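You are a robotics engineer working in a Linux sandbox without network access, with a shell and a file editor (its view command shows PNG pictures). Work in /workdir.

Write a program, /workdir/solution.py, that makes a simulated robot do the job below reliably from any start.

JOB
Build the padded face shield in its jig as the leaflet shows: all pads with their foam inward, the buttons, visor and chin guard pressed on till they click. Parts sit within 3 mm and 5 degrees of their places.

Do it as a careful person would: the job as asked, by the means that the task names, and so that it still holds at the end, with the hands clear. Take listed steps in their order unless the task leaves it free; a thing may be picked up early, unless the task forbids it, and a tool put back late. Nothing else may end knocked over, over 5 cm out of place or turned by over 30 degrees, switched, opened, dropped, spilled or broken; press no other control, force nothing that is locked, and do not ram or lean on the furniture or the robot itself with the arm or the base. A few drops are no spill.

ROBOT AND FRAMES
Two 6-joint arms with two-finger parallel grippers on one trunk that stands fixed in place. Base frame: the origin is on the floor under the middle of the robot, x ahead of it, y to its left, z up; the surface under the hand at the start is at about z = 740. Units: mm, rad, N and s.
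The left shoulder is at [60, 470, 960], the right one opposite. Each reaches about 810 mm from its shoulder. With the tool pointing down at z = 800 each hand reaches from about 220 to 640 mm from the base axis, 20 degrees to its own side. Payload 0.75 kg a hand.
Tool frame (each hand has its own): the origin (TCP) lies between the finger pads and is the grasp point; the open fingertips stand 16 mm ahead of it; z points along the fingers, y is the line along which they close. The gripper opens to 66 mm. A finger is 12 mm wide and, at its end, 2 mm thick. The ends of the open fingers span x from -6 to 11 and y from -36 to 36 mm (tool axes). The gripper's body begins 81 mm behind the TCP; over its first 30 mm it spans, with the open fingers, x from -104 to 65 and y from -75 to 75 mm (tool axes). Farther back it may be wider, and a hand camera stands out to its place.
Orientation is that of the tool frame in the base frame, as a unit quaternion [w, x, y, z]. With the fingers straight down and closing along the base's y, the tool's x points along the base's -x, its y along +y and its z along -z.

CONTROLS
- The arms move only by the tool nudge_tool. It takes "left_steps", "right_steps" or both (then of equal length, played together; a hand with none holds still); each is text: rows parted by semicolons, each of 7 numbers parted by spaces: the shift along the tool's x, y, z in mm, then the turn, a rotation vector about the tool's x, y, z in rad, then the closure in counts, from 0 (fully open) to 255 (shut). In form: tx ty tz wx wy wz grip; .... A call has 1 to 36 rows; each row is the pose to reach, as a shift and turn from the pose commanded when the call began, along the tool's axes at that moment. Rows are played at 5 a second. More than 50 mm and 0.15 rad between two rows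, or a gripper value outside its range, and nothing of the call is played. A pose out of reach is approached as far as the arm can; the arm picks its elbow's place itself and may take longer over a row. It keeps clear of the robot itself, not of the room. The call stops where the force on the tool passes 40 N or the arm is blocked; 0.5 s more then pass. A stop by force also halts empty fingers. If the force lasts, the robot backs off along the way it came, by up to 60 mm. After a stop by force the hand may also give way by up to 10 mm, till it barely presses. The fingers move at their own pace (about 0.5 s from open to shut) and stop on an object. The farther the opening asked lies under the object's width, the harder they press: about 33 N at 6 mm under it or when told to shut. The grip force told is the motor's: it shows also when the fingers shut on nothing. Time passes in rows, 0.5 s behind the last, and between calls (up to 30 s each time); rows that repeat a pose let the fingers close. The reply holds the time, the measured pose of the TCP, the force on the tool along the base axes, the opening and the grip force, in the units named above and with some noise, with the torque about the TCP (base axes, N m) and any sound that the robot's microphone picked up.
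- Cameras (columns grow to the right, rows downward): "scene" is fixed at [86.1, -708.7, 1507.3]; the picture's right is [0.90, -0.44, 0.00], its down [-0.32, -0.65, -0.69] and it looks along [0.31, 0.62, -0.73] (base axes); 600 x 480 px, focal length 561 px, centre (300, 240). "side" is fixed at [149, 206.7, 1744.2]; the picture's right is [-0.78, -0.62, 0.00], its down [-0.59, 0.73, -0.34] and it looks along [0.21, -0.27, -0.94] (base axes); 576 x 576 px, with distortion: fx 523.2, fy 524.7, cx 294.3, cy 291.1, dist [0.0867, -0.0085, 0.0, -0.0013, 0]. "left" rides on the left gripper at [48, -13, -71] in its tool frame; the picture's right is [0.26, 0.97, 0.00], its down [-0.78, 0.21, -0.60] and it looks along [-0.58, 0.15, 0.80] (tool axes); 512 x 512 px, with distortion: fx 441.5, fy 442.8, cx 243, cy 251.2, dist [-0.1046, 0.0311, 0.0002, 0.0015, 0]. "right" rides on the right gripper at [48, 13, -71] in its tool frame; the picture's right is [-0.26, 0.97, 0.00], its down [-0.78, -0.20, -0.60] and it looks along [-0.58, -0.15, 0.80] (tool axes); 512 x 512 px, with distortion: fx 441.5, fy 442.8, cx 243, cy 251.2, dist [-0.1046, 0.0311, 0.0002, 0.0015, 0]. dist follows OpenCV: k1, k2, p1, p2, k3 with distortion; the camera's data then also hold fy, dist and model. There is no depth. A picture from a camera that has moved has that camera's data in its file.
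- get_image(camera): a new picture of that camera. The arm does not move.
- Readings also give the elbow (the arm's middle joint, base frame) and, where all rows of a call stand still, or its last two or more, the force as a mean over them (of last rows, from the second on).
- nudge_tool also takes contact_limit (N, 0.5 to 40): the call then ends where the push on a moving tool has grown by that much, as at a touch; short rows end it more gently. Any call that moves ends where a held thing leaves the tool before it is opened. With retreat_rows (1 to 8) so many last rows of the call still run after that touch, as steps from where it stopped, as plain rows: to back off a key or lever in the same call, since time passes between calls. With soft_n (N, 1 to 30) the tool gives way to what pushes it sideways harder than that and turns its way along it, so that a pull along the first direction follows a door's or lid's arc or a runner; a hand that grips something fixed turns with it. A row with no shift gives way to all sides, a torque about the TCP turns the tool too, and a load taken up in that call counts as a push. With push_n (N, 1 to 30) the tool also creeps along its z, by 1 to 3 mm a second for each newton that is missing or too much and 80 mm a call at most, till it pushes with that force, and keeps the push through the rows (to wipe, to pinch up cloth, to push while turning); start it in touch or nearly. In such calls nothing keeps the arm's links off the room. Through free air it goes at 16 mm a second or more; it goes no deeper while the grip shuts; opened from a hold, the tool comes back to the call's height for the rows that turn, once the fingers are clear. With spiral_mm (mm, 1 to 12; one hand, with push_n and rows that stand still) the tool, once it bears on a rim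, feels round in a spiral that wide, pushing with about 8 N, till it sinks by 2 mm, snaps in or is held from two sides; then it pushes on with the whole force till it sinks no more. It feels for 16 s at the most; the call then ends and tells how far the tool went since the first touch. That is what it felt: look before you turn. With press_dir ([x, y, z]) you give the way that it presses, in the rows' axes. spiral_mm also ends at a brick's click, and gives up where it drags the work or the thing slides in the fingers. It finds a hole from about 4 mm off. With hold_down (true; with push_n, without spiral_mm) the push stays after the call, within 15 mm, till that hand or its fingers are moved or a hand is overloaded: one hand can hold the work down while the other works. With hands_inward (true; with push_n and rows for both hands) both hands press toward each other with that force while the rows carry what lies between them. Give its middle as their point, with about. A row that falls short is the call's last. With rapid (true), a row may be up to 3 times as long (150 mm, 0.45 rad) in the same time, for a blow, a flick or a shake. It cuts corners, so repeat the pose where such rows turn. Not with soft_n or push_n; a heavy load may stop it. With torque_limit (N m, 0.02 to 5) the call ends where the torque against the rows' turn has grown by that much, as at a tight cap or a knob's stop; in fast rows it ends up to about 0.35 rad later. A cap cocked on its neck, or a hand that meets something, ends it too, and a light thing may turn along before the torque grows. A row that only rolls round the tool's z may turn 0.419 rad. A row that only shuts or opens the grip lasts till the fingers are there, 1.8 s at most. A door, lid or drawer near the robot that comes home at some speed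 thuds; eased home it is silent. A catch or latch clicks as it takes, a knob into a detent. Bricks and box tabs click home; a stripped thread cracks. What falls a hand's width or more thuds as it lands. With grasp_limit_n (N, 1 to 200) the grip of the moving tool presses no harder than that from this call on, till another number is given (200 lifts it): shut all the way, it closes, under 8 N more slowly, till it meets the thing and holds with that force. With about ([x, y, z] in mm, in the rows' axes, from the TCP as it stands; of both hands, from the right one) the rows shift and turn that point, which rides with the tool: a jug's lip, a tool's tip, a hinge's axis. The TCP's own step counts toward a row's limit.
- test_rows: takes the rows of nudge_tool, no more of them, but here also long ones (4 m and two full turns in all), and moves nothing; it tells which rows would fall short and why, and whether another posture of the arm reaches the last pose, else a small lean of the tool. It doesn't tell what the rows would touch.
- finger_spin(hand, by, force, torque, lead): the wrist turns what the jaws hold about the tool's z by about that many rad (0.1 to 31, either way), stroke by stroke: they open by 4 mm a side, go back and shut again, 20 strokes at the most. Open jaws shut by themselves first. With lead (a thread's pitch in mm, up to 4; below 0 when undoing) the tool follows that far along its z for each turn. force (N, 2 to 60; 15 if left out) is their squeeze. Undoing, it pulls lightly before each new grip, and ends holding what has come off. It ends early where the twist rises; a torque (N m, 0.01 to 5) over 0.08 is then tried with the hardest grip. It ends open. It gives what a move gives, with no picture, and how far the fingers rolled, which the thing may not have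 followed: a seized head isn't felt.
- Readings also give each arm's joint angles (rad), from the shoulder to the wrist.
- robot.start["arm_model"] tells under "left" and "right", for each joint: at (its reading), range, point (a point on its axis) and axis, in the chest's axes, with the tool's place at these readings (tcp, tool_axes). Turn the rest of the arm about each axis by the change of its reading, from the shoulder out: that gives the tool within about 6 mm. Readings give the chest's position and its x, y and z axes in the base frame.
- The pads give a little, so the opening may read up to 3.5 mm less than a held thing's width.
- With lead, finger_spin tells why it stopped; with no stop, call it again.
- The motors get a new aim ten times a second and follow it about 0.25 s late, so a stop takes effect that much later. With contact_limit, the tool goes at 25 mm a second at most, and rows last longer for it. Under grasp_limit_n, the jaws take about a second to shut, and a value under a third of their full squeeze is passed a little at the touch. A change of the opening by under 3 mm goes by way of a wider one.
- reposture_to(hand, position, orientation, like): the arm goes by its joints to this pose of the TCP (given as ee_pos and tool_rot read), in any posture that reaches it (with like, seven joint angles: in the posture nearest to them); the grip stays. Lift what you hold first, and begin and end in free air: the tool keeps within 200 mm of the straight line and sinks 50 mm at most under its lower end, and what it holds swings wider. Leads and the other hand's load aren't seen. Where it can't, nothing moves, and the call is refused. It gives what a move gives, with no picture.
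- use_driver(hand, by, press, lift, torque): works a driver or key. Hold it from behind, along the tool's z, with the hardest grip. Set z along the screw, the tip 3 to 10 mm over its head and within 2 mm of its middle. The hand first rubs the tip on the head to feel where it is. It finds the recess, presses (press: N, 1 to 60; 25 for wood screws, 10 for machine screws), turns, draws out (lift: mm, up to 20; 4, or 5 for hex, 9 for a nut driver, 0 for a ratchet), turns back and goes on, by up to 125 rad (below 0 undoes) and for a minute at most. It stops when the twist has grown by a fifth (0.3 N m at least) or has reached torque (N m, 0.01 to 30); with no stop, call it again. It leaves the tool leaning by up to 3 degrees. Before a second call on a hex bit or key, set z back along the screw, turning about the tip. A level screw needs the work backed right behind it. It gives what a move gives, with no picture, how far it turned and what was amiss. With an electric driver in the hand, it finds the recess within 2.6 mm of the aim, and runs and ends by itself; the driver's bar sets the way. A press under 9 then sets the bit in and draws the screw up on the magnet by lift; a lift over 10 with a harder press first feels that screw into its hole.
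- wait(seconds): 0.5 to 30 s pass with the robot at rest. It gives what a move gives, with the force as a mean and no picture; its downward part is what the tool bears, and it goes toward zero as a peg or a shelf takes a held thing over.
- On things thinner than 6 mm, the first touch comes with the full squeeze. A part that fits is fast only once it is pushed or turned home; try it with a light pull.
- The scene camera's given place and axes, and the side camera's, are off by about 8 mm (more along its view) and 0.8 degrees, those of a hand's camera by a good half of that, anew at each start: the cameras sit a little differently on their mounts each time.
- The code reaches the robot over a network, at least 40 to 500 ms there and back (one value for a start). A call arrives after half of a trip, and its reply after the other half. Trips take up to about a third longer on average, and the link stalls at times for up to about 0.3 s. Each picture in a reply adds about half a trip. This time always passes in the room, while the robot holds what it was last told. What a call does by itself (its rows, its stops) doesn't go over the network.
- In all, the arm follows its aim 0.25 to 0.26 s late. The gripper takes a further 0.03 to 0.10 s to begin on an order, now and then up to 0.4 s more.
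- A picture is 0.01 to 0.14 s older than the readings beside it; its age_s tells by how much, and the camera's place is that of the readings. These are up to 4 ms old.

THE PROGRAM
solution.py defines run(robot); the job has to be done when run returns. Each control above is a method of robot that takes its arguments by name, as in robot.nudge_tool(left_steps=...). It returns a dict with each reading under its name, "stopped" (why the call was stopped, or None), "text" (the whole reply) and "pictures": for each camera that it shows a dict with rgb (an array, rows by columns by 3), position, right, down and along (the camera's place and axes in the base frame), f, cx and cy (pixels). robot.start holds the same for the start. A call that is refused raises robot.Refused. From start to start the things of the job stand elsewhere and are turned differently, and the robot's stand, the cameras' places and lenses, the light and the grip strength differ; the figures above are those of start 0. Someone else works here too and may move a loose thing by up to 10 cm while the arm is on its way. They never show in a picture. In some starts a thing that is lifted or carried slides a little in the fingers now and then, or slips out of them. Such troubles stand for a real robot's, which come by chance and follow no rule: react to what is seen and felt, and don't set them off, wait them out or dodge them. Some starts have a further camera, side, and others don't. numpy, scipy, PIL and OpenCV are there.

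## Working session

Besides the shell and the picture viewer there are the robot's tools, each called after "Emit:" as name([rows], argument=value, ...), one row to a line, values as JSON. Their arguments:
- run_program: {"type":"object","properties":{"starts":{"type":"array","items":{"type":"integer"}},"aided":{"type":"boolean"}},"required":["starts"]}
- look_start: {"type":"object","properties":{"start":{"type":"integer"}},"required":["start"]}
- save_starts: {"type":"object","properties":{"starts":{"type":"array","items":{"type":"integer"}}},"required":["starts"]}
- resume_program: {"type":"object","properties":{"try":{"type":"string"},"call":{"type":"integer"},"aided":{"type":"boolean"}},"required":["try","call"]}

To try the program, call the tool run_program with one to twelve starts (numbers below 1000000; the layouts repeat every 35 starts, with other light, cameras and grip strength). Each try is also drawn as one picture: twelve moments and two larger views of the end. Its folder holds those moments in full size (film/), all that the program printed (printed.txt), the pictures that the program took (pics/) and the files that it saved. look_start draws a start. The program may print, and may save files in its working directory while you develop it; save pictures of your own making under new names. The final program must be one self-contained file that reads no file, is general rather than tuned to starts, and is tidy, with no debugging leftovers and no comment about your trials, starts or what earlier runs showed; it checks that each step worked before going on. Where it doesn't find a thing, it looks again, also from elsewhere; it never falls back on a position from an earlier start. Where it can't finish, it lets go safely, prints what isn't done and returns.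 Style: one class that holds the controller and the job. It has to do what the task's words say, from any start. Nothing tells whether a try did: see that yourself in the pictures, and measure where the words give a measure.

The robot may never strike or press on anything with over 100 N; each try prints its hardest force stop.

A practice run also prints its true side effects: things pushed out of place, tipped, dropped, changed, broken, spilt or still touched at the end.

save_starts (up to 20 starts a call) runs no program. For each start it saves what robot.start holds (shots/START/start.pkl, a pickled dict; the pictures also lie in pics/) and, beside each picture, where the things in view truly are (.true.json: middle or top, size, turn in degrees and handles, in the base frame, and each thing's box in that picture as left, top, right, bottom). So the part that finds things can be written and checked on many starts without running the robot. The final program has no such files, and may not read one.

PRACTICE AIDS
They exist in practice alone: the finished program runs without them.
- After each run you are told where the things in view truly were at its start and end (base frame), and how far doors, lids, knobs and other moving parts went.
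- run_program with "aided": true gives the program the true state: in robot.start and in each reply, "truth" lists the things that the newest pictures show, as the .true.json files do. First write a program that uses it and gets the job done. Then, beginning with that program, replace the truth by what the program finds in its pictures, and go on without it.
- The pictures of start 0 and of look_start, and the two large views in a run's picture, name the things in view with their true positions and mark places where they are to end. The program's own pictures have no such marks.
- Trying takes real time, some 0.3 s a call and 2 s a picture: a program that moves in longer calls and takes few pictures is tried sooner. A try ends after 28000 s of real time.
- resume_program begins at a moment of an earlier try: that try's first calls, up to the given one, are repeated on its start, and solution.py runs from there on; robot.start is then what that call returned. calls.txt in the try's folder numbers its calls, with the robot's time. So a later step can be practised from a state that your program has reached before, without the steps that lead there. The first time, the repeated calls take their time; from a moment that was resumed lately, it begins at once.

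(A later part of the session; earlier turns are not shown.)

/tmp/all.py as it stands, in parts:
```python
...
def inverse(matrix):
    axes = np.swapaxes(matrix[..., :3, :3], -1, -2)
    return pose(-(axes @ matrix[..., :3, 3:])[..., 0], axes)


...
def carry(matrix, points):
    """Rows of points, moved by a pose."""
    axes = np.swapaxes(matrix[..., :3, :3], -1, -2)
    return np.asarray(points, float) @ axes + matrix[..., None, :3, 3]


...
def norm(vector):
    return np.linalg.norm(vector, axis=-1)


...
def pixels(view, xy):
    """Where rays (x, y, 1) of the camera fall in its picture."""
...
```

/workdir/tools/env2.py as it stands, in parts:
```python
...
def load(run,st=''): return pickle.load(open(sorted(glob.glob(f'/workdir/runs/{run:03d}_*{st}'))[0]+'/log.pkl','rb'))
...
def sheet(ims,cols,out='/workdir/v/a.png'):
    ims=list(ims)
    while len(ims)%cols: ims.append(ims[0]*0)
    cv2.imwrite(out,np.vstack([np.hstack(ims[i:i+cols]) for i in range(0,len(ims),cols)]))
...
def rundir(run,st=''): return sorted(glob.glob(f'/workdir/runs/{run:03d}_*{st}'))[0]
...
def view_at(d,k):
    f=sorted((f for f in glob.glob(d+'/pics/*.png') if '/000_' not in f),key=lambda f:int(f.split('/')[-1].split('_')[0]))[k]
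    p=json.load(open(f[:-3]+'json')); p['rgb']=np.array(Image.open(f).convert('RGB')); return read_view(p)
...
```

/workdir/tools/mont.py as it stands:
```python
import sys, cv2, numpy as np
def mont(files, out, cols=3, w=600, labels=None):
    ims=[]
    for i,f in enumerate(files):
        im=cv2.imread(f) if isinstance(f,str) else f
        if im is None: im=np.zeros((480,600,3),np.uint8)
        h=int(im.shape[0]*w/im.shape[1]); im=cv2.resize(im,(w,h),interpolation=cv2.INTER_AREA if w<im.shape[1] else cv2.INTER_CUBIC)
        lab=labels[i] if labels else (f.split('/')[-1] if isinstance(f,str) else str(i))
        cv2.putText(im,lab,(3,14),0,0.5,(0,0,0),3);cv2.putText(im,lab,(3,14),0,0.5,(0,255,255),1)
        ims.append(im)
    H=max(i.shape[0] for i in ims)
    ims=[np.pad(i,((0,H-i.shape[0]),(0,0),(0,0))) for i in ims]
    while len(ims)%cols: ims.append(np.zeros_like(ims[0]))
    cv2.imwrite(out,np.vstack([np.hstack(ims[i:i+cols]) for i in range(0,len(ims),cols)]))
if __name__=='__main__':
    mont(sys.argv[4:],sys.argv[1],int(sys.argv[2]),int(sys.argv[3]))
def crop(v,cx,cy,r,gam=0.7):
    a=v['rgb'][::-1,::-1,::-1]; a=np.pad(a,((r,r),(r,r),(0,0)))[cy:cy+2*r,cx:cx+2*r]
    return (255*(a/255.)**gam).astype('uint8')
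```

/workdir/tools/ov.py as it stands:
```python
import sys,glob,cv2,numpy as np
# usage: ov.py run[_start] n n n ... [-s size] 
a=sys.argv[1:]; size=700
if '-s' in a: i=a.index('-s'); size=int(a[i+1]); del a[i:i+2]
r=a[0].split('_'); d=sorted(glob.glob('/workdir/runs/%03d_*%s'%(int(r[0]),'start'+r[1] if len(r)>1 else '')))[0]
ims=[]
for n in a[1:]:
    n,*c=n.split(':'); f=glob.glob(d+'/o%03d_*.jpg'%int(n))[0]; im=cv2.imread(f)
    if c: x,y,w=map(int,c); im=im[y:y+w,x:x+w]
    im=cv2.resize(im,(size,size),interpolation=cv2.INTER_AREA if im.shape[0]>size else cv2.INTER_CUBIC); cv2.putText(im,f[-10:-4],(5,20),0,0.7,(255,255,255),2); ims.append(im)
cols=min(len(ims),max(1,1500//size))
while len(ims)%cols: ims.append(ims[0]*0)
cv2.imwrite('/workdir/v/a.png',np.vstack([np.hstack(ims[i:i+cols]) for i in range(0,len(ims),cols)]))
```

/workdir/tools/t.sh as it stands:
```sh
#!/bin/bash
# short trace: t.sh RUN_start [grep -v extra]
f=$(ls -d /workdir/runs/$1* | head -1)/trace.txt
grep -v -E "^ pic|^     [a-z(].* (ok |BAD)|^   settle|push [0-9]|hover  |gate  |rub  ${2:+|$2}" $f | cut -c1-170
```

```bash
cd /workdir; for s in 0 1 2; do echo "== $s"; tools/t.sh 027_start$s "stops so far|picked|snapped|heard: snap" | awk 'f||/=====/{f=1;print}' | cut -c1-125; done
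```

```text
== 0
   #32 ===== frame left cost 2.3 [343.74 187.31]
      pressed  #63 (0.2 0.0 0.4 | -1.1 -0.5 yaw -0.1) doubt 0.74 sdz 0.6 F [ 13.1 -13.    3.3] gap 2.3
      end      #68 (0.6 0.4 0.1 | -0.2 0.1 yaw 0.1) doubt 0.23 sdz 0.2
   #72 ===== strap left cost 1.5 [565.97 220.11]
      stuck    #103 (0.7 -0.9 17.8 | -1.1 -0.5 yaw 0.1) doubt 0.46 sdz 0.5 F [  8.2 -12.    0.8] gap 2.3
      pressed  #129 (0.7 -1.2 2.0 | -0.9 -0.6 yaw -0.0) doubt 0.56 sdz 0.5 F [-1.7  2.2  7.9] gap 2.3
      end      #134 (0.4 -1.2 1.1 | -0.9 0.5 yaw -0.0) doubt 0.30 sdz 0.3
   #138 forget wide pad [ 446.35 -190.54]
   #138 ===== button left cost 1.6 [ 294.57 -103.32]
      pressed  #168 (-0.7 -0.3 0.6 | -0.0 -0.4 yaw 0.2) doubt 0.45 sdz 0.4 F [-7.3  9.7  6.3] gap 15.8
   #175 ===== button right cost 1.9 [ 289.34 -359.63]
Setback: the button is not where it was.
   #185 forget button [ 279.51 -346.31]
   #185 new button (255.7 -313.5 740.0 | 0.0 -0.0 yaw -9.2)
Setback: things are not where they were.
   #189 ===== button right cost 1.7 [ 255.53 -313.59]
      stuck    #219 (1.1 -1.8 7.1 | -0.1 -0.1 yaw 0.1) doubt 0.46 sdz 0.4 F [ 6.1 11.   7.1] gap 16.0
      pressed  #233 (-0.9 -0.8 1.2 | -0.4 0.1 yaw 0.5) doubt 0.52 sdz 0.5 F [ 5.7  9.3 -0.4] gap 16.0
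   #240 new wide pad (447.5 -188.8 740.0 | 0.0 -0.0 yaw 129.9)
   #242 ===== wide pad right cost 6.3 [ 311.1  -258.13]
      stuck    #271 (-0.1 -0.3 8.6 | -0.8 -0.6 yaw 0.5) doubt 0.55 sdz 0.6 F [12.2 14.1  1. ] gap 34.9
      stuck    #290 (0.6 -0.3 21.1 | -0.7 -0.3 yaw 0.6) doubt 0.70 sdz 0.7 F [ 8.5 12.9  2.3] gap 34.9
      stuck    #303 (-0.0 0.6 21.3 | -0.8 0.3 yaw 0.3) doubt 0.71 sdz 0.7 F [ 8.7 11.4  2.4] gap 34.9
      stuck    #316 (0.7 -1.6 21.4 | -0.3 -0.7 yaw 0.6) doubt 0.66 sdz 0.6 F [-6.5 -8.9  9. ] gap 34.9
      stuck    #329 (2.4 -0.6 21.2 | -0.6 -0.4 yaw 0.3) doubt 0.52 sdz 0.5 F [7.3 8.1 0.9] gap 34.9
      stuck    #349 (-0.0 0.3 17.1 | 0.7 -0.8 yaw 0.1) doubt 0.58 sdz 0.6 F [2.9 4.7 2.8] gap 34.9
      pressed  #365 (-0.6 1.0 5.8 | 0.7 -0.1 yaw 0.2) doubt 0.65 sdz 0.6 F [-10.1 -12.2   2. ] gap 34.9
      end      #370 (-0.6 -0.1 1.5 | -1.4 -0.2 yaw 0.1) doubt 0.23 sdz 0.3
   #374 ===== wide pad left cost inf [ 528.84 -225.38]
   #374 stopover 3.4 [ 312.24 -100.  ]
   #400 ===== wide pad left cost 2.2 [310.26 -99.11]
      pressed  #436 (-1.0 0.2 1.9 | 0.3 -0.3 yaw -0.1) doubt 0.60 sdz 0.6 F [ 0.  -1.1  1.7] gap 17.2
      end      #441 (-0.1 0.4 2.3 | 1.4 -1.3 yaw -0.9) doubt 0.89 sdz 0.6
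      end      #444 (-0.1 -0.5 1.5 | 0.9 -1.6 yaw 0.3) doubt 0.30 sdz 0.3
   #447 ===== wide pad right cost 1.7 [ 445.95 -190.45]
      stuck    #477 (-0.6 -0.2 8.5 | -0.6 -0.5 yaw 0.1) doubt 0.42 sdz 0.4 F [-0.4 -0.5 -0.2] gap 17.2
      pressed  #503 (0.3 0.1 1.8 | 0.3 0.4 yaw 0.1) doubt 0.61 sdz 0.6 F [10.9 10.1  5. ] gap 17.2
      end      #508 (0.4 -0.1 1.4 | 0.2 -0.1 yaw 0.5) doubt 0.83 sdz 1.0
   #512 ===== wide pad right cost 1.4 [ 606.15 -376.81]
      pressed  #545 (0.3 -0.0 3.5 | 0.6 0.5 yaw 0.3) doubt 0.49 sdz 0.5 F [-1.3  0.6 -0.6] gap 17.0
      end      #550 (1.0 0.5 1.0 | 0.1 -0.9 yaw 0.7) doubt 0.25 sdz 0.3
   #554 ===== temple pad left cost inf [ 582.33 -224.66]
   #554 stopover 3.1 [311.94 -68.88]
   #583 ===== temple pad left cost 1.4 [311.11 -67.99]
      pressed  #621 (-0.5 0.3 1.5 | -0.0 0.0 yaw -0.0) doubt 0.60 sdz 0.6 F [  9.6 -11.9   3.8] gap 17.2
      end      #626 (-0.3 1.4 1.9 | -0.3 0.0 yaw 0.1) doubt 0.95 sdz 0.5
   #630 ===== temple pad right cost 1.6 [ 275.27 -200.42]
      pressed  #667 (-0.3 -0.9 2.0 | 0.3 -0.2 yaw 0.0) doubt 0.53 sdz 0.6 F [-4.4 -3.   1.3] gap 17.0
      end      #672 (-0.4 0.4 2.5 | -0.0 -0.4 yaw -0.2) doubt 0.28 sdz 0.3
      end      #675 (-0.4 0.4 2.5 | -0.0 -0.4 yaw -0.2) doubt 0.28 sdz 0.3
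      end      #677 (-0.4 0.4 2.5 | -0.0 -0.5 yaw -0.2) doubt 0.28 sdz 0.3
Setback: the temple pad is not home.
   #683 ===== temple pad right cost 1.3 [469.22 -90.57]
      pressed  #698 (0.1 -0.0 2.4 | 0.1 -0.2 yaw 0.1) doubt 0.87 sdz 0.9 F [ 5.5  5.9 -0.4] gap 17.2
      end      #703 (-0.9 0.2 0.1 | -2.1 -0.6 yaw -0.3) doubt 0.41 sdz 0.8
   #705 ===== visor right cost 3.2 [ 433.35 -457.85]
      pressed  #738 (0.8 -1.6 1.6 | 0.0 -0.9 yaw -0.1) doubt 0.78 sdz 0.6 F [-9.  -5.8  2.7] gap 0.2
   #745 ===== chin guard right cost 3.7 [ 377.78 -276.33]
      pressed  #782 (0.5 -0.7 0.8 | 0.0 -0.6 yaw -0.3) doubt 0.47 sdz 0.5 F [-1.9 -1.5  5. ] gap 6.5
The face shield is built.
== 1
   #64 ===== frame left cost 1.9 [343.02 398.19]
      pressed  #87 (0.9 -0.3 -0.8 | 0.0 -0.5 yaw -0.2) doubt 0.64 sdz 0.5 F [12.3 -9.8  3.9] gap 2.4
      end      #92 (1.0 -0.6 -0.5 | -0.2 0.0 yaw -0.5) doubt 0.22 sdz 0.2
   #95 ===== strap left cost 1.1 [502.62 273.85]
      pressed  #126 (0.3 -0.2 0.5 | -0.3 0.2 yaw 0.3) doubt 0.59 sdz 0.6 F [-4.9 10.  12.9] gap 2.4
      end      #131 (0.0 -0.7 0.3 | 0.1 1.0 yaw 0.4) doubt 0.25 sdz 0.3
   #134 ===== button left cost 1.2 [292.88 -60.88]
      pressed  #166 (0.5 -0.6 1.6 | -0.1 -0.3 yaw -0.1) doubt 0.35 sdz 0.4 F [-2.2  1.8 10.2] gap 15.6
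   #174 ===== button left cost 1.3 [314.66 246.49]
      pressed  #206 (-0.8 -0.3 0.5 | 0.4 0.4 yaw 0.1) doubt 0.44 sdz 0.6 F [-2.8  6.8  6.5] gap 15.8
   #214 ===== wide pad left cost 1.7 [230.92 136.38]
      pressed  #252 (-0.3 -0.2 1.3 | -0.7 0.5 yaw 0.0) doubt 0.51 sdz 0.5 F [ 7.  -6.   0.3] gap 17.2
      end      #257 (-0.4 -0.1 2.3 | -2.6 1.2 yaw -0.3) doubt 0.18 sdz 0.2
      end      #259 (-0.5 -0.3 2.1 | -2.5 1.3 yaw -0.3) doubt 0.15 sdz 0.2
      end      #261 (-0.4 -0.4 2.2 | -2.6 1.0 yaw -0.3) doubt 0.14 sdz 0.2
Setback: the wide pad is not home.
   #267 ===== wide pad left cost 2.0 [481.25  78.05]
      pressed  #284 (-0.1 0.1 2.3 | -0.5 -0.2 yaw -0.2) doubt 0.90 sdz 0.9 F [ 2.9 -3.3  0. ] gap 17.2
      end      #289 (-0.8 -0.1 1.7 | -0.8 -0.8 yaw -0.2) doubt 0.46 sdz 0.9
   #292 ===== wide pad left cost 3.3 [ 272.9  -108.46]
      pressed  #339 (-2.9 -0.5 1.5 | 0.2 1.2 yaw 0.1) doubt 0.59 sdz 0.6 F [ 9.8 -8.8  2.9] gap 17.2
      end      #344 (-2.8 -0.4 1.4 | 0.5 0.5 yaw -0.4) doubt 0.85 sdz 1.0
      end      #347 (-2.1 -1.0 0.3 | 0.1 -0.3 yaw 0.4) doubt 0.32 sdz 0.4
   #350 ===== wide pad right cost 3.5 [ 339.21 -354.92]
      pressed  #386 (-0.1 -0.4 1.6 | -0.2 -0.0 yaw -0.2) doubt 0.62 sdz 0.6 F [ 9.7 10.4  5.2] gap 17.2
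      end      #391 (-0.9 -0.8 2.4 | -1.6 -0.2 yaw -0.5) doubt 0.87 sdz 0.7
      end      #393 (-0.9 -0.8 2.4 | -1.6 -0.2 yaw -0.5) doubt 0.87 sdz 0.7
      end      #395 (-1.3 -1.8 1.6 | -1.9 0.2 yaw -1.4) doubt 0.32 sdz 0.2
   #398 ===== wide pad left cost 2.4 [595.44  92.29]
      pressed  #430 (0.9 1.4 0.8 | 0.5 -1.0 yaw -0.2) doubt 0.46 sdz 0.5 F [-7.5 12.4 11.2] gap 17.2
      end      #435 (1.7 -0.0 1.7 | -2.2 0.2 yaw 0.4) doubt 0.18 sdz 0.2
   #439 ===== temple pad left cost inf [ 319.52 -252.98]
   #439 stopover 3.7 [250.   -72.24]
   #464 ===== temple pad left cost 1.8 [249.54 -68.5 ]
      stuck    #496 (-2.2 0.9 12.0 | 0.4 0.9 yaw 0.0) doubt 0.39 sdz 0.5 F [-5.6  5.8 11.1] gap 17.2
      pressed  #519 (0.2 -0.9 1.9 | -0.0 -0.2 yaw 0.1) doubt 0.51 sdz 0.5 F [-4.3  5.3  1.2] gap 17.2
      end      #524 (2.2 0.7 -3.0 | -1.0 0.3 yaw -0.4) doubt 0.43 sdz 0.8
      end      #526 (2.2 0.7 -3.0 | -1.0 0.3 yaw -0.4) doubt 0.43 sdz 0.8
      end      #528 (2.2 0.7 -3.0 | -1.0 0.3 yaw -0.4) doubt 0.43 sdz 0.8
Setback: the temple pad is not home.
   #533 ===== temple pad left cost 1.3 [411.22 146.17]
      pressed  #545 (-0.8 0.1 -1.0 | -0.2 -0.1 yaw -0.1) doubt 0.84 sdz 0.8 F [1.2 0.6 1.9] gap 17.2
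      end      #550 (-0.1 -0.2 -1.0 | -0.2 -0.2 yaw -0.1) doubt 1.01 sdz 2.0
      end      #552 (-0.6 5.5 5.2 | 2.6 0.2 yaw -0.8) doubt 2.20 sdz 1.1
      end      #555 (-1.5 -0.3 2.3 | 2.2 1.5 yaw -3.6) doubt 0.51 sdz 0.3
Setback: the temple pad is not home.
   #561 ===== temple pad left cost 1.4 [412.98 147.47]
      pressed  #576 (-1.3 0.9 2.6 | 0.6 1.4 yaw 0.0) doubt 0.90 sdz 0.9 F [ 7.7 -6.   3.4] gap 17.3
      end      #581 (-1.0 1.3 3.9 | 0.4 1.9 yaw -1.2) doubt 0.41 sdz 1.1
      end      #583 (-1.5 1.2 3.8 | 0.3 2.9 yaw -1.2) doubt 0.30 sdz 0.3
      end      #587 (-1.6 0.1 3.2 | -2.3 3.2 yaw -1.4) doubt 0.21 sdz 0.2
Setback: the temple pad is not home.
   #594 ===== temple pad left cost 1.3 [413.63 146.13]
      pressed  #609 (-2.2 -1.4 1.7 | 0.5 0.2 yaw 0.3) doubt 0.89 sdz 0.9 F [ 3.8 -2.7  1.2] gap 17.3
      end      #614 (0.1 0.2 -1.5 | -1.9 1.0 yaw 0.1) doubt 0.38 sdz 0.6
   #618 ===== temple pad right cost 1.7 [ 273.47 -404.31]
      pressed  #654 (-0.5 0.6 1.9 | 0.2 0.2 yaw -0.2) doubt 0.59 sdz 0.6 F [ 6.  12.7  4.5] gap 17.2
      end      #659 (-0.5 -1.0 2.4 | -4.2 0.4 yaw -0.2) doubt 0.20 sdz 0.3
      end      #661 (-0.7 -1.0 2.4 | -4.5 0.8 yaw -0.1) doubt 0.19 sdz 0.2
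      end      #663 (-0.8 -1.0 2.4 | -4.2 1.1 yaw -0.2) doubt 0.18 sdz 0.2
Setback: the temple pad is not home.
   #669 ===== temple pad left cost 1.3 [409.54   6.56]
      pressed  #683 (-0.4 0.5 0.1 | -0.3 0.2 yaw -0.0) doubt 0.95 sdz 0.9 F [ 0.5 -0.7  4.2] gap 17.2
      end      #688 (0.3 0.1 -1.8 | -2.4 1.6 yaw 0.5) doubt 0.43 sdz 0.7
   #691 ===== visor right cost 3.7 [ 456.12 -165.65]
      pressed  #724 (0.8 0.0 0.5 | 0.8 -0.6 yaw -0.1) doubt 0.91 sdz 0.7 F [-5.2 -4.4 10.6] gap 0.2
   #733 ===== chin guard left cost inf [ 475.52 -336.24]
   #733 stopover 3.3 [ 347.51 -125.66]
   #757 ===== chin guard left cost 2.2 [ 341.53 -128.53]
      pressed  #782 (0.8 0.1 0.4 | -0.1 0.1 yaw -0.0) doubt 0.45 sdz 0.5 F [-8.9  6.6  1.7] gap 6.6
The face shield is built.
== 2
   #37 ===== frame left cost 1.8 [368.81 285.12]
      pressed  #71 (0.8 -1.2 0.1 | -0.4 -0.6 yaw -0.1) doubt 0.70 sdz 0.5 F [ 5.9 -5.4  0.7] gap 2.3
      end      #76 (0.5 -0.2 -1.2 | -0.3 -0.4 yaw -0.2) doubt 0.22 sdz 0.2
   #80 ===== strap left cost 1.2 [603.15 272.25]
      pressed  #119 (0.5 -0.7 1.0 | -0.2 -0.6 yaw 0.1) doubt 0.50 sdz 0.5 F [-1.3  2.7 11. ] gap 2.3
      end      #124 (-0.0 0.6 0.5 | -0.1 -0.2 yaw 0.2) doubt 0.23 sdz 0.2
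   #127 ===== button left cost 1.3 [254.61 -13.62]
      pressed  #155 (0.3 0.6 0.7 | 0.8 -0.2 yaw -0.0) doubt 0.44 sdz 0.4 F [-8.  9.  5.] gap 15.9
   #163 ===== button right cost 1.2 [ 472.48 -135.87]
      pressed  #190 (-0.8 -0.5 0.7 | 0.3 -0.5 yaw -0.1) doubt 0.43 sdz 0.4 F [ 9.7 11.6 -1.4] gap 15.7
   #198 ===== wide pad left cost inf [ 396.92 -265.1 ]
   #198 stopover 6.0 [277.76  50.  ]
   #225 ===== wide pad left cost 4.6 [280.73  51.95]
      pressed  #262 (-0.9 -0.5 2.1 | -0.3 -0.6 yaw -0.0) doubt 0.68 sdz 0.7 F [-5.3  4.4  5.7] gap 17.4
      end      #267 (-0.8 -0.4 1.7 | -1.7 0.4 yaw -0.2) doubt 0.21 sdz 0.2
   #270 ===== wide pad left cost inf [ 323.12 -198.96]
   #270 stopover 3.0 [311.94 -68.88]
   #297 ===== wide pad left cost 1.7 [310.2  -68.62]
      pressed  #327 (-2.3 0.4 1.9 | -0.5 -0.5 yaw 0.2) doubt 0.56 sdz 0.5 F [ 12.8 -11.9   1.1] gap 17.4
      end      #332 (-0.7 1.1 2.2 | -2.0 -0.3 yaw -0.2) doubt 0.94 sdz 0.4
   #336 ===== wide pad right cost 3.3 [ 554.01 -311.62]
      pressed  #370 (-0.3 -0.4 1.3 | -0.1 0.4 yaw -0.0) doubt 0.64 sdz 0.6 F [13.  12.   3.5] gap 17.4
      end      #375 (0.3 -0.4 1.6 | -1.1 -0.1 yaw -0.5) doubt 0.87 sdz 0.6
   #378 ===== wide pad right cost 1.3 [ 440.9  -364.44]
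      pressed  #412 (-0.7 0.7 1.6 | 0.7 0.2 yaw 0.1) doubt 0.63 sdz 0.6 F [4.2 7.5 2.3] gap 17.1
      end      #417 (-0.5 0.6 0.5 | 0.3 -0.3 yaw -0.4) doubt 0.25 sdz 0.3
   #420 ===== temple pad left cost inf [ 422.86 -133.55]
   #420 stopover 2.4 [312.24 -10.  ]
   #449 ===== temple pad left cost 1.2 [310.69  -8.53]
      pressed  #482 (-1.4 0.1 1.6 | 0.9 0.9 yaw -0.0) doubt 0.46 sdz 0.5 F [11.4 -9.9  0.5] gap 17.4
      end      #487 (-1.2 1.0 2.3 | 0.9 0.2 yaw 0.0) doubt 0.95 sdz 0.5
      end      #490 (-1.4 -0.3 2.0 | -0.5 0.5 yaw -1.0) doubt 0.30 sdz 0.2
   #494 ===== temple pad right cost 1.5 [ 356.28 -357.66]
      pressed  #528 (0.4 -0.5 1.2 | 0.9 0.2 yaw 0.3) doubt 0.58 sdz 0.6 F [ 9.6 13.2  1.5] gap 17.1
      end      #533 (0.3 0.0 1.5 | -1.0 -0.0 yaw 0.4) doubt 0.22 sdz 0.2
   #536 ===== visor right cost 4.8 [ 682.92 -242.76]
      pressed  #578 (-3.7 -6.1 0.7 | -0.2 0.9 yaw -0.4) doubt 1.03 sdz 0.8 F [-3.5 -2.8 29.1] gap 0.3
      end      #583 (-1.3 -3.1 1.3 | -0.3 0.5 yaw -0.9) doubt 0.62 sdz 0.5
      end      #586 (-0.5 -2.0 1.0 | -0.3 0.1 yaw -0.5) doubt 0.39 sdz 0.3
Setback: the visor is not home.
   #591 ===== visor left cost 3.0 [543.18  30.97]
      pressed  #601 (0.5 -1.3 0.5 | -0.2 0.3 yaw 0.1) doubt 6.34 sdz 2.3 F [ 5.4 -3.9  0.2] gap 0.0
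   #608 ===== chin guard right cost 6.4 [638.26 -47.72]
      pressed  #643 (1.0 -0.5 0.3 | 0.4 -0.2 yaw -0.0) doubt 0.61 sdz 0.5 F [13.7 10.3  5.9] gap 6.7
The face shield is built.
```

```bash
cd /workdir; ls runs/027_start2 | grep -v "^o[0-9]" ; ls runs/027_start2/film; tail -40 runs/027_start2/printed.txt | cut -c1-600; ls start0 start0/pics
```

```text
calls.txt
film
film.png
log.pkl
pics
printed.txt
solution.py
trace.txt
00_0s.png
01_44s.png
02_74s.png
03_132s.png
04_189s.png
05_241s.png
06_339s.png
07_421s.png
08_584s.png
09_803s.png
10_898s.png
11_1039s.png
calls 651 pics 156 cpu 198 setbacks 1 stuck 0 The face shield is built.
start0:
pics

start0/pics:
000_left.json
000_left.png
000_right.json
000_right.png
000_scene.json
000_scene.png
000_side.json
000_side.png
```

View /workdir/runs/027_start2/film.png

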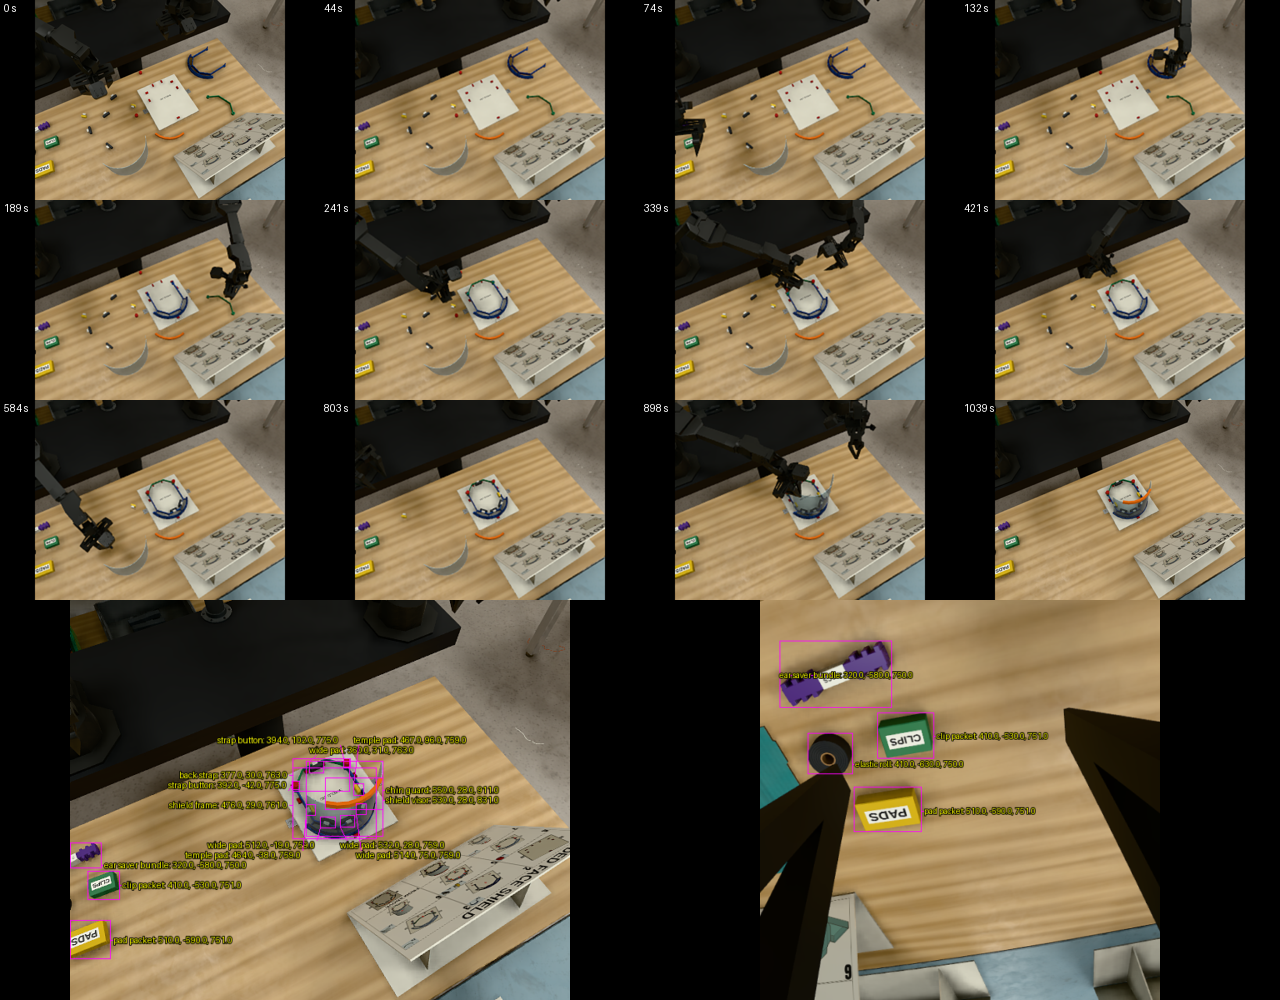

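```bash
cd /workdir; cat > /tmp/a.py <<'E'
exec(open('/workdir/tools/env2.py').read())
R=[]
for st in ('start0','start1','start2'):
  L=load(27,st)
  for f in L['fits']:
    if f['name'] in('wide pad','temple pad') and f['good']:
        P=f['eye']@f['after']; e=inverse(f['after'])[:3,3]   # eye in the pad's frame
        R.append((abs(e[0])/norm(e)*100/norm(e),st,f['pic'],f['name'],e.round(),P[:3,3].round(),f['after'],f['count']))
R.sort(key=lambda r:-r[0]); ims=[]
for kind_,sel in (('seated',lambda z:747<z<756),('loose',lambda z:z<745 or z>765)):
  for r in [r for r in R if sel(r[5][2])][:8]:
    print(kind_,r[1:6]); d=rundir(27,r[1]); L=load(27,r[1]); v=view_at(d,r[2]-1-len(L['pics']))
    c=carry(r[6],[(0,2,10)])[0]; u=pixels(v,c[:2]/c[2]); w=int(441*22/c[2])
    im=cv2.getRectSubPix((255*(v.rgb/255)**0.7).astype(np.uint8),(2*w,2*w),tuple(u.tolist()))
    ims.append(cv2.resize(im,(360,360),interpolation=cv2.INTER_CUBIC)[::-1,::-1,::-1])
sheet(ims,4)
E
rm -f v/a.png; python3 /tmp/a.py
```

```text
seated ('start1', 167, 'temple pad', array([-55.,  -5.,  88.]), array([409.,   4., 751.]))
seated ('start1', 150, 'temple pad', array([-54.,  -5.,  90.]), array([415., 149., 751.]))
seated ('start1', 76, 'wide pad', array([-44.,  -3.,  92.]), array([484.,  78., 751.]))
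seated ('start1', 111, 'wide pad', array([ 73.,  11., 109.]), array([301.,  77., 755.]))
seated ('start2', 121, 'temple pad', array([212.,   3., 125.]), array([472., 104., 750.]))
seated ('start2', 70, 'wide pad', array([-149.,   81.,  126.]), array([542.,  31., 750.]))
seated ('start0', 89, 'wide pad', array([165., -89., 123.]), array([541., -22., 750.]))
seated ('start1', 102, 'wide pad', array([205.,  59., 132.]), array([462.,  24., 750.]))
loose ('start2', 90, 'wide pad', array([-73.,  16.,  69.]), array([514., -19., 777.]))
loose ('start2', 89, 'wide pad', array([-74.,  17.,  69.]), array([ 557., -313.,  772.]))
loose ('start1', 109, 'wide pad', array([73., 15., 70.]), array([300.,  77., 770.]))
loose ('start1', 106, 'wide pad', array([73., 15., 70.]), array([599.,  93., 773.]))
loose ('start2', 88, 'wide pad', array([-73.,  17.,  70.]), array([ 555., -313.,  740.]))
loose ('start1', 105, 'wide pad', array([73., 14., 71.]), array([597.,  94., 740.]))
loose ('start1', 107, 'wide pad', array([72., 15., 71.]), array([299.,  79., 778.]))
loose ('start2', 80, 'wide pad', array([69., 16., 72.]), array([517.,  84., 778.]))
```

View /workdir/v/a.png

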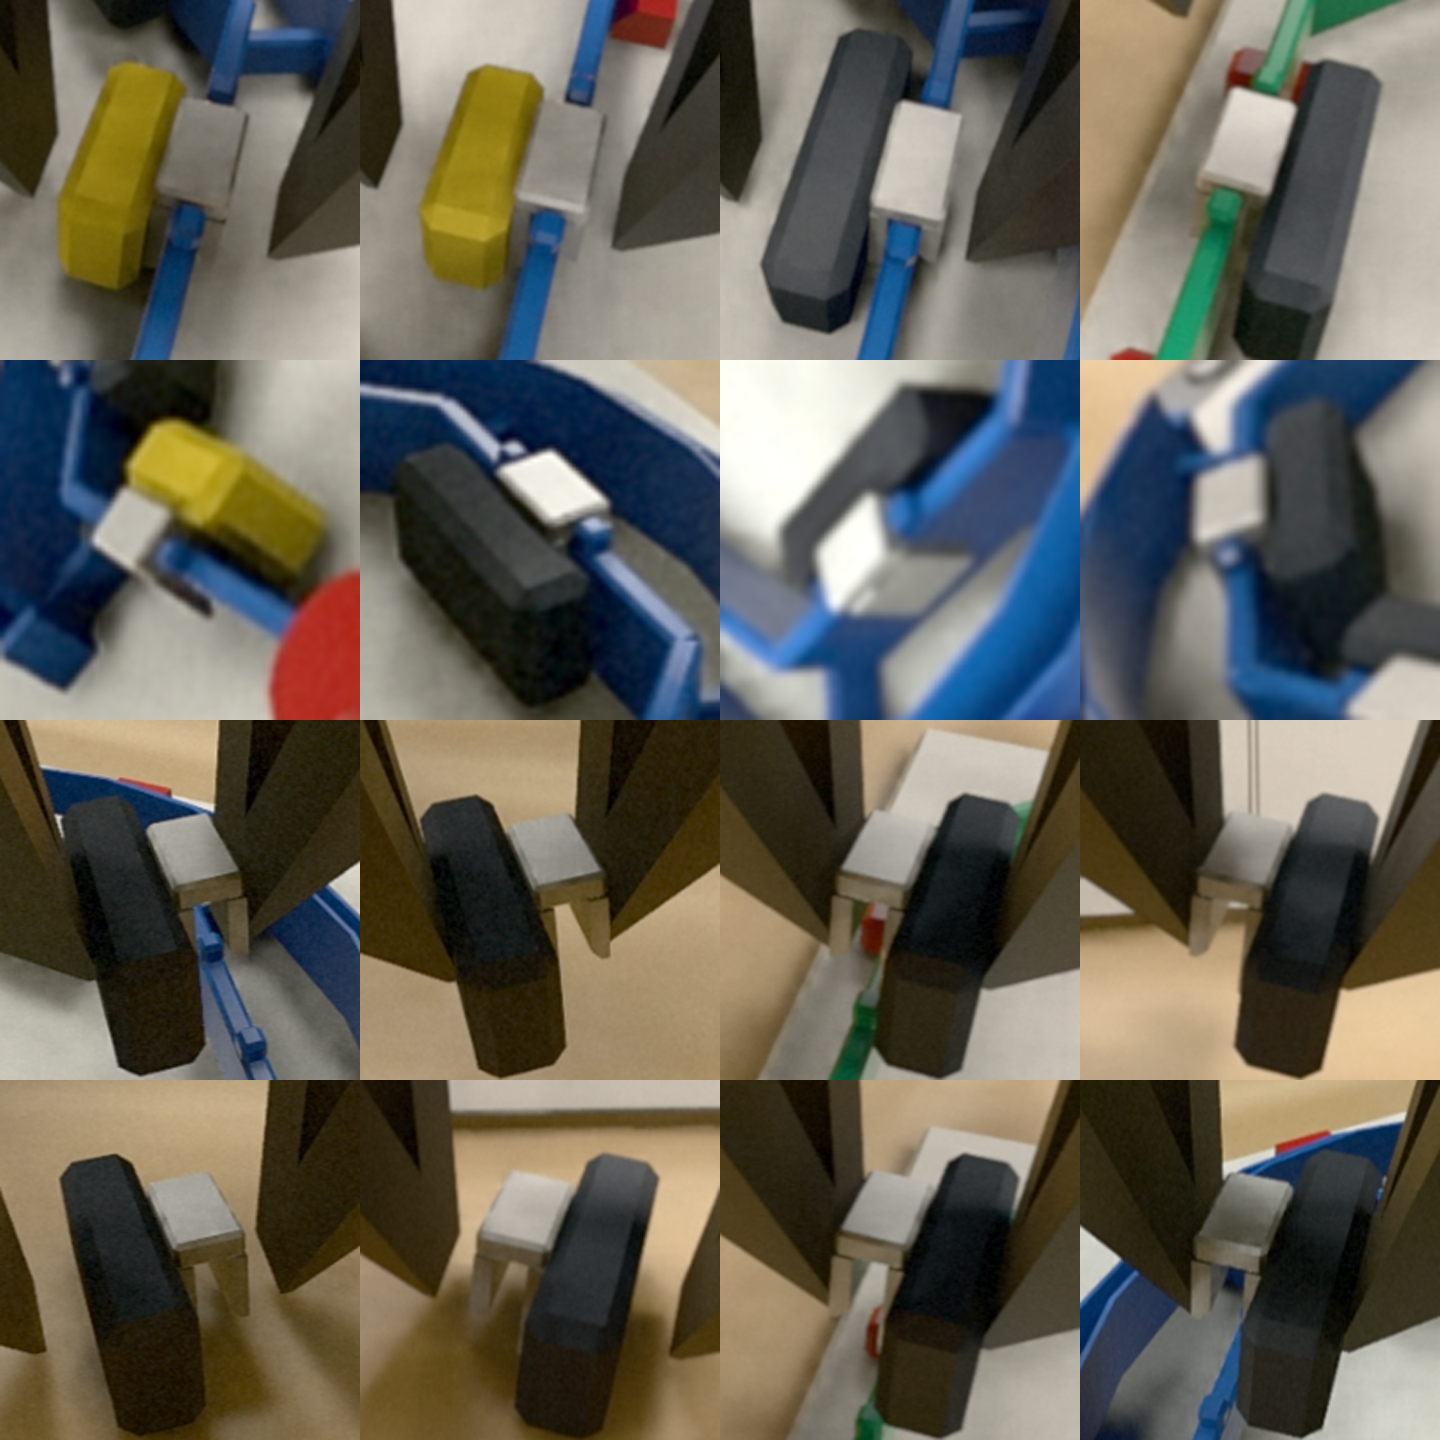

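```bash
cd /workdir; awk '/#305 =====/{f=1} /#340/{exit} f' runs/027_start5/trace.txt | grep -v "stops so far" | cut -c1-210 | grep -v -E "^     (wide|temple|chin|visor|strap|frame)" | head -60; python3 - <<'E'
import pickle,numpy as np
np.set_printoptions(precision=2,suppress=True,linewidth=200)
L=pickle.load(open('/workdir/runs/027_start5/log.pkl','rb'))
for n in range(305,337):
    k,kw,o=L['log'][n]; print(n+1,k,np.array(o['right_ee_pos']),o['right_contact_force'],o['right_finger_gap'],(kw.get('right_steps') or '').split(';')[-1][:40])
print(L['log'][314][2]['text'][:100],[o['stopped'] for k,kw,o in L['log'] if o['stopped']])
E
```

```text
   #305 ===== button right cost 1.5 [ 534.3  -255.51]
 pic o089_r #307 (528.3 -253.8 798.3 | 0.0 -13.8 yaw -9.8) gap 29.7
     button ok  share 1.00 n 27 surprise 0.2 [-0.3  0.1 -0.2] [-0.   0.  -0.3]
   settle 2 calls, left 0.96 [ 0.27  0.78 -1.89]
   settle 1 calls, left 0.89 [0.84 0.16 0.89]
   settle 2 calls, left 2.32 [1.3  0.44 7.46]
 pic o090_r #313 (528.9 -253.4 766.3 | -0.1 -13.9 yaw -10.1) gap 29.4
     button ok  share 1.00 n 27 surprise 0.7 [ 0.3 -0.1 -0.3] [ 0.   0.  -1.2]
   settle 2 calls, left 2.43 [1.13 0.84 7.8 ]
 pic o091_r #316 (528.7 -252.8 766.7 | -0.1 -14.0 yaw -10.4) gap 28.7
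     button ok  share 0.96 n 25 surprise 0.2 [-0.   0.2 -0.1] [-0.  -0.   0.2]
Setback: the right arm was stopped: stopped in row 1 (right hand): the force on the tool passed its limit at 40 N (the readings are from after the stop); the commanded pose is now the measured one.
 pic o092_r #322 (526.6 -177.5 938.5 | 26.8 -31.9 yaw -0.5) gap 65.9
     jig ok  share 0.83 n 153 surprise 0.5 [-0.4 -0.  -0.3] [ 0. -0.  0.]
     button BAD share 0.06 n 2 surprise 0.1 [0.2 0.  0. ] [0. 0. 0.]
     button ok  share 1.00 n 32 surprise 4.5 [5.4 3.7 0. ] [-0.  -0.   0.4]
   #322 ===== button right cost 1.9 [ 540.19 -252.77]
 pic o093_r #324 (535.4 -249.9 797.7 | -0.1 -14.1 yaw -41.0) gap 30.0
     button ok  share 1.00 n 26 surprise 0.1 [-0.3  0.2  0. ] [0.  0.  0.1]
     jig ok  share 0.80 n 33 surprise 0.8 [-0.1  0.3  0. ] [ 0.1 -0.1 -0.1]
   settle 2 calls, left 0.53 [ 0.3   0.22 -1.43]
   settle 2 calls, left 0.18 [0.12 0.09 0.02]
   settle 2 calls, left 2.22 [1.05 0.39 7.62]
 pic o094_r #331 (536.4 -247.7 766.5 | -0.3 -14.3 yaw -40.8) gap 31.4
     button ok  share 1.00 n 27 surprise 1.0 [0.4 0.3 0. ] [-0.  -0.   0.5]
   settle 2 calls, left 2.25 [0.92 0.67 7.64]
 pic o095_r #334 (536.1 -247.3 766.3 | -0.0 -14.7 yaw -40.3) gap 30.8
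     button ok  share 1.00 n 27 surprise 0.1 [-0.1  0.1 -0.1] [ 0.  -0.   0.8]
   #335 picked right [ 0.95 -1.51 -7.67] [-0.23  0.71  1.  ] gap 15.8
 pic o096_r #337 (537.0 -246.1 797.8 | -0.0 -15.1 yaw -40.2) gap 15.8
     button ok  share 0.76 n 16 surprise 6.7 [-0.9 -1.5 -0.4] [-0.1 -0.8 -0.1]
     jig ok  share 0.61 n 14 surprise 0.5 [-0.5 -0.1  0.1] [-0.  0.  0.]
 pic o097_r #339 (446.0 -128.9 818.3 | 0.4 -14.2 yaw -89.0) gap 15.8
     button ok  share 0.86 n 18 surprise 0.3 [ 0.2 -0.2 -0.1] [-0.5 -1.  -0. ]
     jig ok  share 0.75 n 108 surprise 3.5 [ 0.3 -0.2  0.1] [-0.1 -0.  -0.2]
      hover    #339 (-0.5 -1.1 24.0 | -0.7 -1.0 yaw 0.0) doubt 0.55 sdz 0.7 F [-3.1 -1.5  4.4] gap 15.8
306 nudge_tool [ 522.8 -267.8  787.9] [3.0, 1.7, 3.9] 29.7 -93.02311 -23.46047 135.18275 0.05772 0.Traceback (most recent call last):
  File "<stdin>", line 5, in <module>
KeyError: 'right_ee_pos'
```

```bash
cd /workdir; python3 - <<'E'
import pickle,numpy as np
np.set_printoptions(precision=2,suppress=True,linewidth=200)
L=pickle.load(open('/workdir/runs/027_start5/log.pkl','rb'))
for n in list(range(305,337)):
    k,kw,o=L['log'][n]
    if k!='get_image': print(n+1,k,np.array(o['right_ee_pos']),o['right_contact_force'],o['right_finger_gap'],(kw.get('right_steps') or '').split(';')[-1][:30])
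E
rm -f v/a.png; python3 tools/ov.py 027_start5 89 90 94 96 -s 600 2>&1 | tail -2
```

```text
306 nudge_tool [ 522.8 -267.8  787.9] [3.0, 1.7, 3.9] 29.7 -93.02311 -23.46047 135.18275 
308 nudge_tool [ 521.7 -270.2  766. ] [-7.6, -4.3, 4.6] 29.7 -2.68768 -3.35868 18.12820 0.0
309 nudge_tool [ 522.5 -267.1  765.6] [-1.6, -1.1, -3.0] 29.7 3.54846 -2.18204 -6.28955 0.01
310 nudge_tool [ 523.1 -267.8  756.4] [-2.2, -1.4, 4.4] 29.7 -6.06614 2.14603 17.57392 -0.0
311 nudge_tool [ 523.6 -267.7  755. ] [-10.0, -4.8, 17.2] 29.5 -1.65471 -0.19603 7.73038 0.00
312 nudge_tool [ 523.6 -267.6  754.9] [-11.7, -5.6, 16.9] 29.4 -0.13121 -0.17370 -0.06707 0.0
314 nudge_tool [ 523.7 -267.3  754.9] [-12.4, -5.8, 19.5] 28.7 0.36262 0.16855 0.46716 -0.004
315 nudge_tool [ 523.7 -267.3  754.9] [-12.5, -6.3, 19.9] 28.7 0.01100 -0.00873 -0.03381 0.00
317 nudge_tool [ 524.8 -266.3  755.1] [0.0, -0.4, 2.3] 16.0 0.00000 0.00000 0.00000 0.0000
318 nudge_tool [ 524.5 -266.2  755.3] [-2.3, -1.0, 0.0] 16.8 
319 nudge_tool [ 528.8 -264.5  810.2] [1.2, 0.3, -7.7] 15.8 21.60003 -6.13465 -63.41552 0.
320 reposture_to [ 528.3 -263.4  810.7] [0.1, 1.4, -0.3] 15.8 
321 nudge_tool [ 525.4 -196.9  930.2] [-12.9, -12.8, -0.5] 65.9 13.72137 -63.42903 -118.32377 
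323 nudge_tool [ 529.6 -262.9  788.1] [3.3, 1.8, 4.0] 30.0 -75.59430 -15.59226 143.02298 
325 nudge_tool [ 528.7 -262.1  767.8] [-5.6, -3.3, 3.9] 30.0 -3.91568 -3.57048 17.85061 0.0
326 nudge_tool [ 529.5 -260.9  766.8] [6.1, 4.1, -2.8] 30.0 2.51283 -2.65995 -7.91483 0.01
327 nudge_tool [ 530.4 -261.4  757.1] [-2.2, -0.6, 3.4] 30.0 -5.10814 2.53835 19.15410 -0.0
328 nudge_tool [ 529.4 -261.1  756.3] [5.6, 2.8, -2.7] 30.0 2.57794 -1.76008 -8.66299 0.01
329 nudge_tool [ 530.3 -261.   755.8] [-14.3, -5.6, 17.3] 30.9 -4.35057 1.70000 16.28026 -0.0
330 nudge_tool [ 530.4 -260.9  755.8] [-13.9, -7.4, 17.1] 31.4 0.02492 -0.00642 0.00237 -0.00
332 nudge_tool [ 530.5 -260.7  755.8] [-16.2, -7.6, 18.0] 31.4 0.19195 -0.42171 0.08118 -0.00
333 nudge_tool [ 530.7 -260.5  755.8] [-13.7, -6.5, 16.3] 30.8 0.03219 -0.00432 -0.00540 -0.0
335 nudge_tool [ 531.4 -259.1  755.9] [-7.2, -1.3, 15.6] 15.8 0.00000 0.00000 0.00000 0.0000
336 nudge_tool [ 531.7 -259.   786.9] [-0.7, -0.2, -7.4] 15.8 14.70357 -6.90003 -54.64386 0.
                         ~~~~~~~~~~~~~~~~~~~~~~~~~~~~~~~~~~~~~~~~~~~~~~~~~~~~~~~~~~~~~~~~~~~~~~~~~~~~~~~~~~~~~~~~^^^
IndexError: list index out of range
```

View /workdir/v/a.png

```text
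The path /workdir/v/a.png does not exist. Please provide a valid path.
```

```bash
cd /workdir; cat tools/ov.py; ls runs/027_start5 | tr '\n' ' ' | cut -c1-1500; grep -c . runs/027_start5/trace.txt
```

```text
import sys,glob,cv2,numpy as np
# usage: ov.py run[_start] n n n ... [-s size] 
a=sys.argv[1:]; size=700
if '-s' in a: i=a.index('-s'); size=int(a[i+1]); del a[i:i+2]
r=a[0].split('_'); d=sorted(glob.glob('/workdir/runs/%03d_*%s'%(int(r[0]),'start'+r[1] if len(r)>1 else '')))[0]
ims=[]
for n in a[1:]:
    n,*c=n.split(':'); f=glob.glob(d+'/o%03d_*.jpg'%int(n))[0]; im=cv2.imread(f)
    if c: x,y,w=map(int,c); im=im[y:y+w,x:x+w]
    im=cv2.resize(im,(size,size),interpolation=cv2.INTER_AREA if im.shape[0]>size else cv2.INTER_CUBIC); cv2.putText(im,f[-10:-4],(5,20),0,0.7,(255,255,255),2); ims.append(im)
cols=min(len(ims),max(1,1500//size))
while len(ims)%cols: ims.append(ims[0]*0)
cv2.imwrite('/workdir/v/a.png',np.vstack([np.hstack(ims[i:i+cols]) for i in range(0,len(ims),cols)]))
calls.txt film film.png log.pkl o001_r.jpg o002_l.jpg o003_l.jpg o004_l.jpg o005_l.jpg o006_r.jpg o007_r.jpg o008_r.jpg o009_r.jpg o010_r.jpg o011_r.jpg o012_r.jpg o013_r.jpg o014_r.jpg o015_l.jpg o016_r.jpg o017_l.jpg o018_l.jpg o019_l.jpg o020_r.jpg o021_l.jpg o022_l.jpg o023_r.jpg o024_r.jpg o025_r.jpg o026_r.jpg o027_l.jpg o028_r.jpg o029_r.jpg o030_r.jpg o031_l.jpg o032_l.jpg o033_r.jpg o034_r.jpg o035_r.jpg o036_r.jpg o037_r.jpg o038_r.jpg o039_r.jpg o040_r.jpg o041_r.jpg o042_r.jpg o043_r.jpg o044_r.jpg o045_l.jpg o046_l.jpg o047_l.jpg o048_l.jpg o049_l.jpg o050_l.jpg o051_l.jpg o052_l.jpg o053_l.jpg o054_l.jpg o055_l.jpg o056_l.jpg o057_l.jpg o058_r.jpg o059_l.jpg o060_r.jpg o061_l.jpg o062_r.jpg o063_l.jpg o064_l.jpg o065_l.jpg o066_l.jpg o067_l.jpg o068_l.jpg o069_r.jpg o070_r.jpg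 o071_r.jpg o072_r.jpg o073_r.jpg o074_l.jpg o075_r.jpg o076_l.jpg o077_r.jpg o078_l.jpg o079_l.jpg o080_l.jpg o081_l.jpg o082_l.jpg o083_l.jpg o084_r.jpg o085_l.jpg o086_r.jpg o087_r.jpg o088_r.jpg o089_r.jpg o090_r.jpg o091_r.jpg o092_r.jpg o093_r.jpg o094_r.jpg o095_r.jpg o096_r.jpg o097_r.jpg o098_l.jpg o099_r.jpg o100_l.jpg o101_l.jpg o102_r.jpg o103_r.jpg o104_r.jpg o105_r.jpg o106_r.jpg o107_r.jpg o108_l.jpg o109_l.jpg o110_r.jpg o111_l.jpg o112_r.jpg o113_l.jpg o114_l.jpg o115_l.jpg o116_l.jpg o117_l.jpg o118_r.jpg o119_l.jpg o120_r.jpg o121_l.jpg o122_r.jpg o123_r.jpg o124_r.jpg o125_r.jpg o126_r.jpg o127_r.jpg o128_r.jpg o129_r.jpg pics printed.txt solution.py trace.txt 
996
```

```bash
cd /workdir; rm -f v/a.png; python3 tools/ov.py 27_5 89 90 94 96 -s 700 2>&1 | tail -2
```

```text
(no output)
```

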